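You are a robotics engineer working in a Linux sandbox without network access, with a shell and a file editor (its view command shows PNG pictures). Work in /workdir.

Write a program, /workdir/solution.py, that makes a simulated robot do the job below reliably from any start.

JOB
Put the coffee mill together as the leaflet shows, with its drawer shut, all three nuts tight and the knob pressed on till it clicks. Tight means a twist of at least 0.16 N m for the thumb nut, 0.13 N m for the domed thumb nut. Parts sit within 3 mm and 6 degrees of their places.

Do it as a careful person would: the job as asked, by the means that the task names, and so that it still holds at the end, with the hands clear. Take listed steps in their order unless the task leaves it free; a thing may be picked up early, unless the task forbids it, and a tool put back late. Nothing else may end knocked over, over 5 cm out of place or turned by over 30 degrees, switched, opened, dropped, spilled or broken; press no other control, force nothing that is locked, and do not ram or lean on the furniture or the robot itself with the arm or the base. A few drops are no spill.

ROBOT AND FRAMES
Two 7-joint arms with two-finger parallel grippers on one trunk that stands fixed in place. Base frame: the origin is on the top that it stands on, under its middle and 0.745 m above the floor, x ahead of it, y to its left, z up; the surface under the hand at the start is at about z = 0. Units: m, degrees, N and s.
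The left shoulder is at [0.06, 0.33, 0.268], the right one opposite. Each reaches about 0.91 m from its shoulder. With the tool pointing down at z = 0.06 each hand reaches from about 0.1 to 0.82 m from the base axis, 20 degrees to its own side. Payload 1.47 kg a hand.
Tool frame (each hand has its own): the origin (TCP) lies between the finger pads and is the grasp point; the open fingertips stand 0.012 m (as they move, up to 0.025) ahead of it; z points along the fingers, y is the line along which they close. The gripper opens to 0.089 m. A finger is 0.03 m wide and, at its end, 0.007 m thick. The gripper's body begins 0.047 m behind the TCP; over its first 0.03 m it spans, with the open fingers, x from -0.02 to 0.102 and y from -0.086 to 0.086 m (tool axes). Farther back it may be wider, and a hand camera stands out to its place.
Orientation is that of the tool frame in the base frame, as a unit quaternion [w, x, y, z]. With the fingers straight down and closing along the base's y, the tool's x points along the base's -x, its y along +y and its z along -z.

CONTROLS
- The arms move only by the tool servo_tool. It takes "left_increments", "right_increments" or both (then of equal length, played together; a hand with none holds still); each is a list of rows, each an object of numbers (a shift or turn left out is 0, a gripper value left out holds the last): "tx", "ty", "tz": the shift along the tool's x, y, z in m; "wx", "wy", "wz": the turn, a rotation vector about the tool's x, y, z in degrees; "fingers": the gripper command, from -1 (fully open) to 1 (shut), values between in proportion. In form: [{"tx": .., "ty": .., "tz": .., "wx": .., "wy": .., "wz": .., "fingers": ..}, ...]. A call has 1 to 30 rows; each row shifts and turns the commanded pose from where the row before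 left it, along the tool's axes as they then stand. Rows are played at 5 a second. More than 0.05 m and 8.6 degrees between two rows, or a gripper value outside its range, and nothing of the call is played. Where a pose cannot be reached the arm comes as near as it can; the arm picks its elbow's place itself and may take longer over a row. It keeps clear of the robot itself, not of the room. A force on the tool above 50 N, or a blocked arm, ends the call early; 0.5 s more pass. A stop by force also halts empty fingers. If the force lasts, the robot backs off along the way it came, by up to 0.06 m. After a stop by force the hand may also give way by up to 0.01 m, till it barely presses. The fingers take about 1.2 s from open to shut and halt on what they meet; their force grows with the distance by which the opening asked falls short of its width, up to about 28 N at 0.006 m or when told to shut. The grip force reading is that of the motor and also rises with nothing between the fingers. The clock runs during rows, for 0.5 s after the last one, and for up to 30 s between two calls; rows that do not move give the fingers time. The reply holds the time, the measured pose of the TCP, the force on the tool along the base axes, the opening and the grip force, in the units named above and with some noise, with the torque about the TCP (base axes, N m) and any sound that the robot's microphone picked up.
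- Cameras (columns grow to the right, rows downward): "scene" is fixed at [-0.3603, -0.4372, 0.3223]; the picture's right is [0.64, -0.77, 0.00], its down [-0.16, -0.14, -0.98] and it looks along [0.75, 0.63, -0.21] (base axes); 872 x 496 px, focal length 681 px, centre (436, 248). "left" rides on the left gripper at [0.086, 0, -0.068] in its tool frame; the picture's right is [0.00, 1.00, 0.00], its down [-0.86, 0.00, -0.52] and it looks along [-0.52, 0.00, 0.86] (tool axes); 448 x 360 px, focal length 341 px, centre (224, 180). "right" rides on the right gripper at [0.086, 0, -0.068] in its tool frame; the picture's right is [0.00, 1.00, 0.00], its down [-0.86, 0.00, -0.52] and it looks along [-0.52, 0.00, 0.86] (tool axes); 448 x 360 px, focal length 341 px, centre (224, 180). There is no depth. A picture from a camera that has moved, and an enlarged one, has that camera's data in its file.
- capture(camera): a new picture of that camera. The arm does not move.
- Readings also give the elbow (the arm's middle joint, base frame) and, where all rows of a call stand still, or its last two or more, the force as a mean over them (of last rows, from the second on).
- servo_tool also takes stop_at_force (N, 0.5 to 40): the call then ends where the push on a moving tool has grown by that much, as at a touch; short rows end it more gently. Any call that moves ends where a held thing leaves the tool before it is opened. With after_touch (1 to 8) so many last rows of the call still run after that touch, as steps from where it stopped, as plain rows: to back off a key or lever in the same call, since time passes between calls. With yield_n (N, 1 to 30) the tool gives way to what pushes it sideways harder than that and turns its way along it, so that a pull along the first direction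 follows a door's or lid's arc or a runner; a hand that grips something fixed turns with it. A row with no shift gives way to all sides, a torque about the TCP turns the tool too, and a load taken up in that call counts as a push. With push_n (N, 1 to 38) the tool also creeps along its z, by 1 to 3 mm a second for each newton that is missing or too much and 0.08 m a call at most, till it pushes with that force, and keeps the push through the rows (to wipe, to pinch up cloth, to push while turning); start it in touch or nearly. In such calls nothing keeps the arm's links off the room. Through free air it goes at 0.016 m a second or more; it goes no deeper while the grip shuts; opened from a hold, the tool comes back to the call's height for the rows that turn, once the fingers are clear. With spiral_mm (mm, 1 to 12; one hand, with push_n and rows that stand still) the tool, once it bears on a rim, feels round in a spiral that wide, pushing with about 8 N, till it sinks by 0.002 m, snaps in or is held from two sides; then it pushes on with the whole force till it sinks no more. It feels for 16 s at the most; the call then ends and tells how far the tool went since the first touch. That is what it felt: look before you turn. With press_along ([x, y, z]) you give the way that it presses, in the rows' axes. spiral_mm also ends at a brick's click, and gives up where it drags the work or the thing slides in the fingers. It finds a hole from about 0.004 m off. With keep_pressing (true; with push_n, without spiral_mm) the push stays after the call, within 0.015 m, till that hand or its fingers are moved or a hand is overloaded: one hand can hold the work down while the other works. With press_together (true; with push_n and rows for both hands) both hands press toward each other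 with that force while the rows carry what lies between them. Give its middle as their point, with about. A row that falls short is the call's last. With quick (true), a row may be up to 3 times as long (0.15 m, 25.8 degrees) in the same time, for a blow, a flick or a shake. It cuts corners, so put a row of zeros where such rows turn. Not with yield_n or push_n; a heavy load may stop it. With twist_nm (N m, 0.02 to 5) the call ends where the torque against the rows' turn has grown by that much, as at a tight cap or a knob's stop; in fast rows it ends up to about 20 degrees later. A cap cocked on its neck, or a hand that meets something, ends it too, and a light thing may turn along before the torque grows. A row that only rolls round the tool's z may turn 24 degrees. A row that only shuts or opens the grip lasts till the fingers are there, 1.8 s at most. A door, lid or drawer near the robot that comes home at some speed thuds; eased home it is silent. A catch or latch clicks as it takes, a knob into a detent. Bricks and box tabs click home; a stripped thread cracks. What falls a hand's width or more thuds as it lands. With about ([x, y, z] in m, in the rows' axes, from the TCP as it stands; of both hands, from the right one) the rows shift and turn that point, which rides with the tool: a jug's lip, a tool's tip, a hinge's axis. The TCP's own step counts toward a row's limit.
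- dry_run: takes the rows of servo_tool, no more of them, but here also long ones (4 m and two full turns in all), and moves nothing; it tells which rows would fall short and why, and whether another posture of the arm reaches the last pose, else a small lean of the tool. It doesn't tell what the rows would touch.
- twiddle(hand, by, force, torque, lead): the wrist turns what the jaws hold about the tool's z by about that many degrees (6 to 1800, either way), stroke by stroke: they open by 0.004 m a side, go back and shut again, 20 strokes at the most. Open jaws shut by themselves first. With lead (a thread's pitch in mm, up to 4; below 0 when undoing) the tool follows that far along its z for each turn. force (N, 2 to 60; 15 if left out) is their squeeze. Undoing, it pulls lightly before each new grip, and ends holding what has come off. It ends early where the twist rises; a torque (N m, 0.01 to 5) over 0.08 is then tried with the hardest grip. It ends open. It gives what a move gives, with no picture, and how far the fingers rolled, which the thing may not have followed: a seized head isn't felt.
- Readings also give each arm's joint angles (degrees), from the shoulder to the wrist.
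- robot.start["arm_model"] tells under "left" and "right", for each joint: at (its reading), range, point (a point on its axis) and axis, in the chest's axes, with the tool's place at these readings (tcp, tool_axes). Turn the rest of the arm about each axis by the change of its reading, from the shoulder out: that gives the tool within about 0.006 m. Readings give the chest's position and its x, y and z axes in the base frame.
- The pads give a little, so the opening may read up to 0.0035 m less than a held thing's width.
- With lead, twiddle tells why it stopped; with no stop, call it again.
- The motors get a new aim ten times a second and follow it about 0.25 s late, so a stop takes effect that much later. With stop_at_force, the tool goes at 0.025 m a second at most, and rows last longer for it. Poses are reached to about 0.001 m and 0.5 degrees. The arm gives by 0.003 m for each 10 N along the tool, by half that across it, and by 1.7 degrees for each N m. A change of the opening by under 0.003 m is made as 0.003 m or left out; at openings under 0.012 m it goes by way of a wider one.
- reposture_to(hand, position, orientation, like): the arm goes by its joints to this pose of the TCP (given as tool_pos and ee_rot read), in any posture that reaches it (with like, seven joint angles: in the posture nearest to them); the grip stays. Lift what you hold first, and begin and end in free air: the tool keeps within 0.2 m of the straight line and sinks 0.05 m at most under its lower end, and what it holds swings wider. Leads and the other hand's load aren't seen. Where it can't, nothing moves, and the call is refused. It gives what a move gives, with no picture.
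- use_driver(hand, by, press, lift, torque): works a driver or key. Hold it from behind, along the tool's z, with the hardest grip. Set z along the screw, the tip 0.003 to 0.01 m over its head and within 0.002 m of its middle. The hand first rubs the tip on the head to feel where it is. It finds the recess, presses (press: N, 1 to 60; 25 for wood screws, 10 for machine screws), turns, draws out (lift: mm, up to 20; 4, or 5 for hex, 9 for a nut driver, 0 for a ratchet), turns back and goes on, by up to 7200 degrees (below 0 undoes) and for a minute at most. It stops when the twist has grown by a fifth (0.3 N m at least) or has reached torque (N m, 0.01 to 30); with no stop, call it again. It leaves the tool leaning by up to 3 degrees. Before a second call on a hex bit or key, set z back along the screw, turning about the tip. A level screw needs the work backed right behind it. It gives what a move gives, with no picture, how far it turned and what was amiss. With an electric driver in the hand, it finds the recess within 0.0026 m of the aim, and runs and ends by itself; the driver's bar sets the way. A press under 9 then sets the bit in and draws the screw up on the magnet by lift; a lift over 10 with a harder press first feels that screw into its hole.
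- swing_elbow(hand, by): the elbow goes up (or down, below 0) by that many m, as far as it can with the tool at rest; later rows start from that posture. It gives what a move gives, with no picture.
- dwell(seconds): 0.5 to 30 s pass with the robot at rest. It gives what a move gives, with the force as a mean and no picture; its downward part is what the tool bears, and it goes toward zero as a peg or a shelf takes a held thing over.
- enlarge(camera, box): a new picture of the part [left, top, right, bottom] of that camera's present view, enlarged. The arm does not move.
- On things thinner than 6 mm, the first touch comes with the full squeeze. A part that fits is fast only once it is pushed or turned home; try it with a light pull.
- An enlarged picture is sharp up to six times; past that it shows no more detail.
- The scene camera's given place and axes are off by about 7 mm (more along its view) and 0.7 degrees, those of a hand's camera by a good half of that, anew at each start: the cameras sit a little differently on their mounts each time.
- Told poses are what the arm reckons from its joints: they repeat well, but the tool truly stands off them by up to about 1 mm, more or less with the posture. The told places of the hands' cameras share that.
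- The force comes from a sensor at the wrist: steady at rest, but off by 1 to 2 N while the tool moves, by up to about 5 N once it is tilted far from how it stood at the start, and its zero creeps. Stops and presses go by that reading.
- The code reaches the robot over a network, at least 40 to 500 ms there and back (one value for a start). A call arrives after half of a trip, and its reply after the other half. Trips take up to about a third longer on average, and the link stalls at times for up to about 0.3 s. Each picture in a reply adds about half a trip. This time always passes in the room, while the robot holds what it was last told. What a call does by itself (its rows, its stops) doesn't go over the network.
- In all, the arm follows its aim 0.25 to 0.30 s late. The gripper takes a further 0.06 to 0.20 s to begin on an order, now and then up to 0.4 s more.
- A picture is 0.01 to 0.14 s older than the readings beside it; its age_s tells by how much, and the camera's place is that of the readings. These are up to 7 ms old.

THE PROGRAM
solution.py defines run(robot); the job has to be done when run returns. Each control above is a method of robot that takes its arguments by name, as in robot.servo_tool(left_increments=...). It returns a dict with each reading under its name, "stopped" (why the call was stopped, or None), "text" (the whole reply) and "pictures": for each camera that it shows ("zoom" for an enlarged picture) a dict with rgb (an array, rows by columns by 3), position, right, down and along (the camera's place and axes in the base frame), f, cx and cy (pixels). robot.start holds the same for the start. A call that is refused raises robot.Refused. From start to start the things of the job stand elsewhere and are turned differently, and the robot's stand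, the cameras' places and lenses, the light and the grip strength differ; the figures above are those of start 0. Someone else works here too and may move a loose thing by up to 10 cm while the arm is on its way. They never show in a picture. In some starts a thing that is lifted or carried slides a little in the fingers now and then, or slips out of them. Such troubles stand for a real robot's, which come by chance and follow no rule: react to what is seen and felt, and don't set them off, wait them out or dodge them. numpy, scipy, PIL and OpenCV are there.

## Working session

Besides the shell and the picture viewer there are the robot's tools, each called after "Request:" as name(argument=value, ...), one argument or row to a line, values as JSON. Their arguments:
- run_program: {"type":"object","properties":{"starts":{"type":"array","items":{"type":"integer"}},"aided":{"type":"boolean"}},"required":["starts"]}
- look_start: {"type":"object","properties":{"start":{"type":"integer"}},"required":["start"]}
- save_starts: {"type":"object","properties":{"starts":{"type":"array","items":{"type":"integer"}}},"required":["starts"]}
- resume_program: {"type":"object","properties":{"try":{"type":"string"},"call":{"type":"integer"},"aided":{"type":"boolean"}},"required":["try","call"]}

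Start 0 reads:
t: 0.0
left_tool_pos: [0.3327, 0.2066, 0.3714]
left_ee_rot: [0.0, 0.0, 1.0, 0.0]
left_wrist_force: [0.0, 0.0, 0.0]
left_wrist_torque: [0.0, 0.0, 0.0]
left_gripper_width: 0.0888
left_gripper_force: 0.0
left_joint angles: [65.4, -39.6, -26.2, 123.0, -16.3, 93.4, -136.3]
left_elbow: [0.0189, 0.476, 0.5239]
right_tool_pos: [0.4597, -0.0577, 0.3411]
right_ee_rot: [0.001, 0.001, 1.0, 0.0]
right_wrist_force: [0.0, 0.0, 0.0]
right_wrist_torque: [0.0, 0.0, 0.0]
right_gripper_width: 0.0888
right_gripper_force: 0.1
right_joint angles: [28.0, 0.9, 6.4, 97.3, -0.2, 81.7, -145.5]
right_elbow: [0.1082, -0.2978, 0.5599]
chest position: [-0.0001, 0.0002, 0.2681]
chest axes: [[1.0, 0.0, 0.0], [0.0, 1.0, 0.0], [0.0, 0.0, 1.0]]
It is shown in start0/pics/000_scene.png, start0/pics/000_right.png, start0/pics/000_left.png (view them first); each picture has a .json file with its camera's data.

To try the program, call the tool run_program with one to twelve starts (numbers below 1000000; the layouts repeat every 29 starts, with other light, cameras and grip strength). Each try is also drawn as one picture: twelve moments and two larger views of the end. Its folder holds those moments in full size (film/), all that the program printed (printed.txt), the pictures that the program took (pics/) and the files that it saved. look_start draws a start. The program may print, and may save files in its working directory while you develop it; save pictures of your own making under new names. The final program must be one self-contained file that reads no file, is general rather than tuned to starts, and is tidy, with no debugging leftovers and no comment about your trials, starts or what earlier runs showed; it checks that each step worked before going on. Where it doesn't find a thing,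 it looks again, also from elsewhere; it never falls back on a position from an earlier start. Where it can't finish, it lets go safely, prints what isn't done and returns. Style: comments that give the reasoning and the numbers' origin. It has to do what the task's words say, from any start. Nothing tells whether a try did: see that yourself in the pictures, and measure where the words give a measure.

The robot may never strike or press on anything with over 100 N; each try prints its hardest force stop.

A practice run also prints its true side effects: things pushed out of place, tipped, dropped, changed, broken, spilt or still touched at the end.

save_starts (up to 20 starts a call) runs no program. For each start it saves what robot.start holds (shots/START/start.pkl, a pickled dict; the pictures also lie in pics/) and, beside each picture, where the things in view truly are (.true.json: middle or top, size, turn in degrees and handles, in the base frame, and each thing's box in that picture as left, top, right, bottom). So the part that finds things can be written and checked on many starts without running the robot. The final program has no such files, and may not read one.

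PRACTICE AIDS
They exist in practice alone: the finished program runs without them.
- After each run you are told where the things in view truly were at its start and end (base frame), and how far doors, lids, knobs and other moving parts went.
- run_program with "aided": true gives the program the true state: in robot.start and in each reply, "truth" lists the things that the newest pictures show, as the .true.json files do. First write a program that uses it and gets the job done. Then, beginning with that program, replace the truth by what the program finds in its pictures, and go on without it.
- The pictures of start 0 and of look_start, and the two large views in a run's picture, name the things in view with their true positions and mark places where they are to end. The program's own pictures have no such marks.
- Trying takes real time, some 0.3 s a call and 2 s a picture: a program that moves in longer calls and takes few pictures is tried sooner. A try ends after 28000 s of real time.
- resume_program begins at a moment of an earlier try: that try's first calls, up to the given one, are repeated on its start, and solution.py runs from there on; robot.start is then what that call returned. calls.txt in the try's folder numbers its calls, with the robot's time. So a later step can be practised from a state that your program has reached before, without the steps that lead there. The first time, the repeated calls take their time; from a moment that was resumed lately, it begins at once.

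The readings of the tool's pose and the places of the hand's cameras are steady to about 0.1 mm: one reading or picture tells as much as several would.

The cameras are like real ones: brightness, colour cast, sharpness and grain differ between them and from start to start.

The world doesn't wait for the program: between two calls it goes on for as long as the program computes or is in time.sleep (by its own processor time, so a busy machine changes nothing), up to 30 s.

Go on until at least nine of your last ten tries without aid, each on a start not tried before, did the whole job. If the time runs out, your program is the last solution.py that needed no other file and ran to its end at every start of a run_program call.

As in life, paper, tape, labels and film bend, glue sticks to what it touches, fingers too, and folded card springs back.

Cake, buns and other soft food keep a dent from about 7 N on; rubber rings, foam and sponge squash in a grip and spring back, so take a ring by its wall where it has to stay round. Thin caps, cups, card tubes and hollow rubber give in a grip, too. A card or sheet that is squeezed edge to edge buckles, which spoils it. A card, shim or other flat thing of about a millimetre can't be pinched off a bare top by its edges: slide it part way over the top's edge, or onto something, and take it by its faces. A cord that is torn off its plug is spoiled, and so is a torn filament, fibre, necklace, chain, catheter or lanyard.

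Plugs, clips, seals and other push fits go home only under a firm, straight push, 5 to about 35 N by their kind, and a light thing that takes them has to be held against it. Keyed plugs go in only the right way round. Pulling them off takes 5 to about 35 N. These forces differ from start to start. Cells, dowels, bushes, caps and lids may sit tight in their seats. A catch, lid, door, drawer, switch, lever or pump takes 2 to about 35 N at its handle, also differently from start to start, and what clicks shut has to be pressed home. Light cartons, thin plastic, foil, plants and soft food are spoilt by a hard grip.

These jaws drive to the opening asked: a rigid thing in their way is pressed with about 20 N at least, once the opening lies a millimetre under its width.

```bash
cd /workdir; ls -laR . | head -50; cat start0/pics/*.json; nproc; free -g; python3 -c "import cv2, scipy, numpy, sys; print(cv2.__version__, scipy.__version__, numpy.__version__, sys.version)"
```

```text
.:
total 16
drwxr-xr-x  4 agent agent 4096 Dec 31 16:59 .
drwxr-xr-x 22 root  root  4096 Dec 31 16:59 ..
drwxr-xr-x  2 agent agent 4096 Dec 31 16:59 pics
drwxr-xr-x  3 agent agent 4096 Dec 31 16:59 start0

./pics:
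total 8
drwxr-xr-x 2 agent agent 4096 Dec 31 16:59 .
drwxr-xr-x 4 agent agent 4096 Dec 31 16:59 ..

./start0:
total 12
drwxr-xr-x 3 agent agent 4096 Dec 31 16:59 .
drwxr-xr-x 4 agent agent 4096 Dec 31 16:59 ..
drwxr-xr-x 2 agent agent 4096 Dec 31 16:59 pics

./start0/pics:
total 1116
drwxr-xr-x 2 agent agent   4096 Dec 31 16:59 .
drwxr-xr-x 3 agent agent   4096 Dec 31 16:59 ..
-rw-r--r-- 1 agent agent    194 Jan  1  1970 000_left.json
-rw-r--r-- 1 agent agent 226162 Jan  1  1970 000_left.png
-rw-r--r-- 1 agent agent    194 Jan  1  1970 000_right.json
-rw-r--r-- 1 agent agent 201983 Jan  1  1970 000_right.png
-rw-r--r-- 1 agent agent    200 Jan  1  1970 000_scene.json
-rw-r--r-- 1 agent agent 687494 Jan  1  1970 000_scene.png
{"position": [0.2468, 0.2066, 0.4402], "right": [-0.0013, 1.0, 0.0007], "down": [0.8548, 0.0007, 0.5188], "along": [0.5189, 0.0013, -0.8548], "f": 341.2, "cx": 224.0, "cy": 180.0, "age_s": 0.12}{"position": [0.374, -0.057, 0.4086], "right": [0.0018, 1.0, 0.0009], "down": [0.8539, -0.002, 0.5204], "along": [0.5204, -0.0001, -0.8539], "f": 341.2, "cx": 224.0, "cy": 180.0, "age_s": 0.114}{"position": [-0.3603, -0.4372, 0.3223], "right": [0.6437, -0.7653, 0.0], "down": [-0.1621, -0.1364, -0.9773], "along": [0.7479, 0.6291, -0.2118], "f": 681.4, "cx": 436.0, "cy": 248.0, "age_s": 0.119}2
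               total        used        free      shared  buff/cache   available
Mem:               3           0           3           0           0           3
Swap:              0           0           0
4.12.0 1.16.1 2.3.5 3.13.15 (main, Aug  5 2026, 12:25:43) [GCC 15.3.0]
```

View /workdir/start0/pics/000_scene.png

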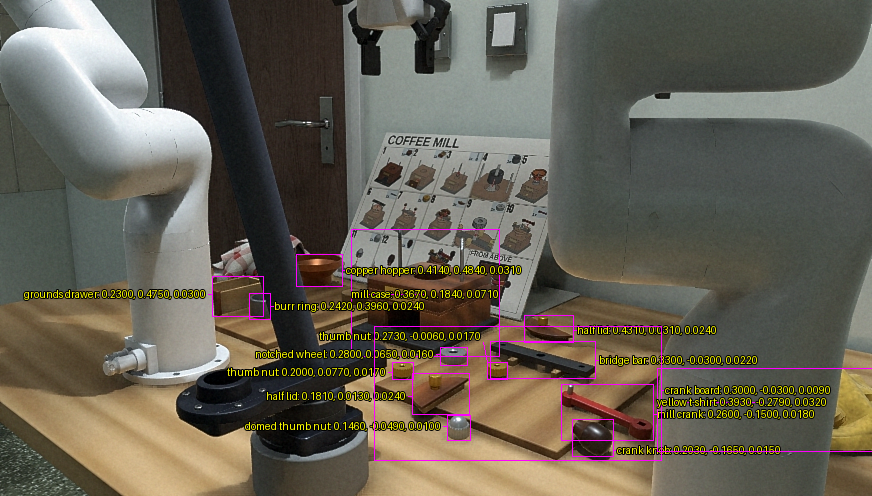

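View /workdir/start0/pics/000_right.png

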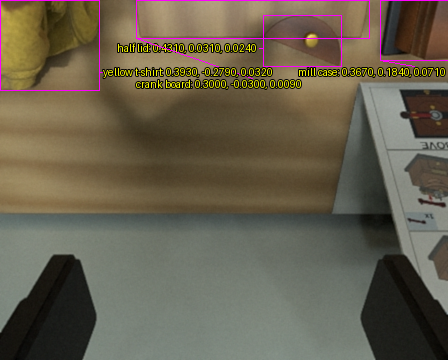

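View /workdir/start0/pics/000_left.png

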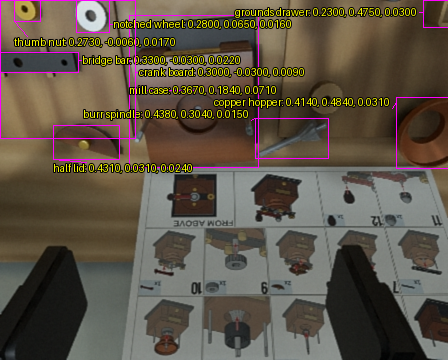

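Request:
save_starts(
  starts=[0,1,2,3,4,5,6,7,8,9,10,11,12,13,14,15,16,17,18,19],
)

```text
shots/0: start.pkl, pics/000_scene.true.json, pics/000_right.true.json, pics/000_left.true.json
shots/1: start.pkl, pics/000_scene.true.json, pics/000_right.true.json, pics/000_left.true.json
shots/2: start.pkl, pics/000_scene.true.json, pics/000_right.true.json, pics/000_left.true.json
shots/3: start.pkl, pics/000_scene.true.json, pics/000_right.true.json, pics/000_left.true.json
shots/4: start.pkl, pics/000_scene.true.json, pics/000_right.true.json, pics/000_left.true.json
shots/5: start.pkl, pics/000_scene.true.json, pics/000_right.true.json, pics/000_left.true.json
shots/6: start.pkl, pics/000_scene.true.json, pics/000_right.true.json, pics/000_left.true.json
shots/7: start.pkl, pics/000_scene.true.json, pics/000_right.true.json, pics/000_left.true.json
shots/8: start.pkl, pics/000_scene.true.json, pics/000_right.true.json, pics/000_left.true.json
shots/9: start.pkl, pics/000_scene.true.json, pics/000_right.true.json, pics/000_left.true.json
shots/10: start.pkl, pics/000_scene.true.json, pics/000_right.true.json, pics/000_left.true.json
shots/11: start.pkl, pics/000_scene.true.json, pics/000_right.true.json, pics/000_left.true.json
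shots/12: start.pkl, pics/000_scene.true.json, pics/000_right.true.json, pics/000_left.true.json
shots/13: start.pkl, pics/000_scene.true.json, pics/000_right.true.json, pics/000_left.true.json
shots/14: start.pkl, pics/000_scene.true.json, pics/000_right.true.json, pics/000_left.true.json
shots/15: start.pkl, pics/000_scene.true.json, pics/000_right.true.json, pics/000_left.true.json
shots/16: start.pkl, pics/000_scene.true.json, pics/000_right.true.json, pics/000_left.true.json
shots/17: start.pkl, pics/000_scene.true.json, pics/000_right.true.json, pics/000_left.true.json
shots/18: start.pkl, pics/000_scene.true.json, pics/000_right.true.json, pics/000_left.true.json
shots/19: start.pkl, pics/000_scene.true.json, pics/000_right.true.json, pics/000_left.true.json
```

```bash
cd /workdir; ls; ls shots/0 shots/0/pics; cat shots/0/pics/*scene*.true.json
```

```text
pics
shots
start0
shots/0:
pics
start.pkl

shots/0/pics:
000_left.json
000_left.png
000_left.true.json
000_right.json
000_right.png
000_right.true.json
000_scene.json
000_scene.png
000_scene.true.json
{"time_s": 0.0, "things": [{"name": "mill case", "centre": [0.367, 0.184, 0.071], "size": [0.148, 0.164, 0.142], "yaw": -86.0, "tilt": 0, "foot_top_z": [0.0, 0.142], "box": [351, 229, 499, 356]}, {"name": "grounds drawer", "centre": [0.23, 0.475, 0.03], "size": [0.068, 0.117, 0.039], "yaw": -90.0, "tilt": 0, "foot_top_z": [0.01, 0.049], "box": [212, 276, 263, 316]}, {"name": "burr spindle", "centre": [0.438, 0.304, 0.015], "size": [0.032, 0.032, 0.112], "yaw": 90.0, "tilt": 104, "foot_top_z": [-0.016, 0.046]}, {"name": "burr ring", "centre": [0.242, 0.396, 0.024], "size": [0.046, 0.046, 0.028], "yaw": -96.0, "tilt": 0, "foot_top_z": [0.01, 0.038], "box": [249, 293, 270, 319]}, {"name": "copper hopper", "centre":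 [0.414, 0.484, 0.031], "size": [0.092, 0.092, 0.042], "yaw": -173.0, "tilt": 0, "foot_top_z": [0.01, 0.052], "box": [296, 254, 342, 286]}, {"name": "bridge bar", "centre": [0.33, -0.03, 0.022], "size": [0.134, 0.022, 0.008], "yaw": -90.0, "tilt": 0, "foot_top_z": [0.018, 0.026], "box": [490, 341, 595, 378]}, {"name": "half lid", "centre": [0.431, 0.031, 0.024], "size": [0.091, 0.035, 0.027], "yaw": 70.0, "tilt": 0, "foot_top_z": [0.01, 0.037], "box": [524, 315, 573, 342]}, {"name": "half lid", "centre": [0.181, 0.013, 0.024], "size": [0.091, 0.035, 0.027], "yaw": 5.0, "tilt": 0, "foot_top_z": [0.01, 0.037], "box": [412, 373, 469, 414]}, {"name": "notched wheel", "centre": [0.28, 0.065, 0.016], "size": [0.034, 0.034, 0.012], "yaw": 70.0, "tilt": 0, "foot_top_z": [0.01, 0.022], "box": [440, 347, 467, 365]}, {"name": "mill crank", "centre": [0.26, -0.15, 0.018], "size": [0.099, 0.022, 0.023], "yaw": 91.0, "tilt": 7, "foot_top_z": [0.0, 0.035], "box": [561, 384, 653, 440]}, {"name": "thumb nut", "centre": [0.2, 0.077, 0.017], "size": [0.024, 0.024, 0.014], "yaw": 135.0, "tilt": 0, "foot_top_z": [0.01, 0.024], "box": [392, 362, 413, 379]}, {"name": "thumb nut", "centre": [0.273, -0.006, 0.017], "size": [0.024, 0.024, 0.014], "yaw": -167.0, "tilt": 0, "foot_top_z": [0.01, 0.024], "box": [487, 362, 507, 379]}, {"name": "crank knob", "centre": [0.203, -0.165, 0.015], "size": [0.027, 0.027, 0.036], "yaw": -54.0, "tilt": 104, "foot_top_z": [-0.004, 0.035], "box": [572, 419, 613, 456]}, {"name": "domed thumb nut", "centre": [0.146, -0.049, 0.01], "size": [0.022, 0.022, 0.02], "yaw": -166.0, "tilt": 0, "foot_top_z": [0.0, 0.021], "box": [447, 415, 470, 440]}, {"name": "crank board", "centre": [0.3, -0.03, 0.009], "size": [0.24, 0.27, 0.018], "yaw": -90.0, "tilt": 0, "foot_top_z": [0.0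, 0.018], "box": [374, 326, 661, 460]}, {"name": "yellow t-shirt", "centre": [0.393, -0.279, 0.032], "corners": [[0.292, -0.228, 0.004], [0.44, -0.396, 0.008], [0.492, -0.323, 0.002], [0.322, -0.179, 0.004]], "top_z": 0.111, "own_corners": [[0.314, -0.283, 0.001], [0.386, -0.275, 0.001], [0.442, -0.377, 0.001], [0.338, -0.202, 0.001]], "lies_open": 0.2, "neck": [0.477, -0.301, 0.005], "box": [657, 368, 872, 451]}]}
```

Request:
save_starts(
  starts=[20,21,22,23,24,25,26,27,28],
)

```text
shots/20: start.pkl, pics/000_scene.true.json, pics/000_right.true.json, pics/000_left.true.json
shots/21: start.pkl, pics/000_scene.true.json, pics/000_right.true.json, pics/000_left.true.json
shots/22: start.pkl, pics/000_scene.true.json, pics/000_right.true.json, pics/000_left.true.json
shots/23: start.pkl, pics/000_scene.true.json, pics/000_right.true.json, pics/000_left.true.json
shots/24: start.pkl, pics/000_scene.true.json, pics/000_right.true.json, pics/000_left.true.json
shots/25: start.pkl, pics/000_scene.true.json, pics/000_right.true.json, pics/000_left.true.json
shots/26: start.pkl, pics/000_scene.true.json, pics/000_right.true.json, pics/000_left.true.json
shots/27: start.pkl, pics/000_scene.true.json, pics/000_right.true.json, pics/000_left.true.json
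shots/28: start.pkl, pics/000_scene.true.json, pics/000_right.true.json, pics/000_left.true.json
```

```bash
cd /workdir; mkdir -p tmp; cat > tmp/mont.py <<'E'
import pickle,sys,cv2,numpy as np
def tile(ims,n):
    while len(ims)%n: ims.append(np.zeros_like(ims[0]))
    return np.vstack([np.hstack(ims[i:i+n]) for i in range(0,len(ims),n)])
if __name__=='__main__':
    ims=[]
    for s in range(0,12):
        d=pickle.load(open(f'shots/{s}/start.pkl','rb'))
        im=cv2.resize(d['pictures']['scene']['rgb'][:,:,::-1],None,fx=.7,fy=.7,interpolation=cv2.INTER_AREA)
        ims.append(im)
    cv2.imwrite('tmp/m.png',tile(ims,3))
    d=pickle.load(open(f'shots/0/start.pkl','rb'))
    for k,v in d.items():
        if k!='pictures': print(k,v)
E
python3 tmp/mont.py
```

```text
stopped None
text t: 0.0
left_tool_pos: [0.3327, 0.2066, 0.3714]
left_ee_rot: [0.0, 0.0, 1.0, 0.0]
left_wrist_force: [0.0, 0.0, 0.0]
left_wrist_torque: [0.0, 0.0, 0.0]
left_gripper_width: 0.0888
left_gripper_force: 0.0
left_joint angles: [65.4, -39.6, -26.2, 123.0, -16.3, 93.4, -136.3]
left_elbow: [0.0189, 0.476, 0.5239]
right_tool_pos: [0.4597, -0.0577, 0.3411]
right_ee_rot: [0.001, 0.001, 1.0, 0.0]
right_wrist_force: [0.0, 0.0, 0.0]
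right_wrist_torque: [0.0, 0.0, 0.0]
right_gripper_width: 0.0888
right_gripper_force: 0.1
right_joint angles: [28.0, 0.9, 6.4, 97.3, -0.2, 81.7, -145.5]
right_elbow: [0.1082, -0.2978, 0.5599]
chest position: [-0.0001, 0.0002, 0.2681]
chest axes: [[1.0, 0.0, 0.0], [0.0, 1.0, 0.0], [0.0, 0.0, 1.0]]
t 0.0
left_tool_pos [0.3327, 0.2066, 0.3714]
left_ee_rot [0.0, 0.0, 1.0, 0.0]
left_wrist_force [0.0, 0.0, 0.0]
left_wrist_torque [0.0, 0.0, 0.0]
left_gripper_width 0.0888
left_gripper_force 0.0
left_joint angles [65.4, -39.6, -26.2, 123.0, -16.3, 93.4, -136.3]
left_elbow [0.0189, 0.476, 0.5239]
right_tool_pos [0.4597, -0.0577, 0.3411]
right_ee_rot [0.001, 0.001, 1.0, 0.0]
right_wrist_force [0.0, 0.0, 0.0]
right_wrist_torque [0.0, 0.0, 0.0]
right_gripper_width 0.0888
right_gripper_force 0.1
right_joint angles [28.0, 0.9, 6.4, 97.3, -0.2, 81.7, -145.5]
right_elbow [0.1082, -0.2978, 0.5599]
chest position [-0.0001, 0.0002, 0.2681]
chest axes [[1.0, 0.0, 0.0], [0.0, 1.0, 0.0], [0.0, 0.0, 1.0]]
arm_model {'left': {'at': [65.44, -39.58, -26.2, 123.03, -16.34, 93.4, -136.29], 'range': [[-175.0, 175.0], [-116.0, 118.0], [-175.0, 175.0], [-3.0, 181.0], [-175.0, 175.0], [-95.0, 178.0], [-175.0, 175.0]], 'point': [[0.06, 0.33, 0.0], [0.06, 0.33, 0.0], [-0.0176, 0.4998, 0.2259], [0.0186, 0.4764, 0.2559], [0.2778, 0.2592, 0.3504], [0.2778, 0.2592, 0.3504], [0.3327, 0.2067, 0.2534]], 'axis': [[0.0, 0.0, -1.0], [0.9095, 0.4157, 0.0], [0.2649, -0.5795, -0.7707], [0.6746, 0.6824, -0.2813], [-0.722, 0.6894, -0.0592], [0.6906, 0.7233, -0.0004], [0.0004, 0.0002, 1.0]], 'slides': [False, False, False, False, False, False, False], 'tcp': [0.3326, 0.2066, 0.1036], 'tool_axes': [[-1.0, -0.0006, 0.0004], [-0.0006, 1.0, -0.0002], [-0.0004, -0.0002, -1.0]]}, 'right': {'at': [27.98, 0.94, 6.4, 97.31, -0.17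, 81.68, -145.47], 'range': [[-175.0, 175.0], [-116.0, 118.0], [-175.0, 175.0], [-3.0, 181.0], [-175.0, 175.0], [-95.0, 178.0], [-175.0, 175.0]], 'point': [[0.06, -0.33, 0.0], [0.06, -0.33, 0.0], [0.0642, -0.3277, 0.293], [0.1076, -0.2981, 0.2921], [0.3965, -0.1005, 0.3197], [0.3965, -0.1005, 0.3197], [0.4594, -0.0576, 0.2228]], 'axis': [[0.0, 0.0, 1.0], [-0.4691, 0.8831, 0.0], [0.0145, 0.0077, 0.9999], [-0.5646, 0.8254, 0.0018], [0.8167, 0.559, -0.1435], [-0.565, 0.8251, -0.0011], [0.0016, -0.0002, -1.0]], 'slides': [False, False, False, False, False, False, False], 'tcp': [0.4596, -0.0576, 0.073], 'tool_axes': [[-1.0, 0.0023, -0.0016], [0.0023, 1.0, -0.0002], [0.0016, -0.0002, -1.0]]}}
```

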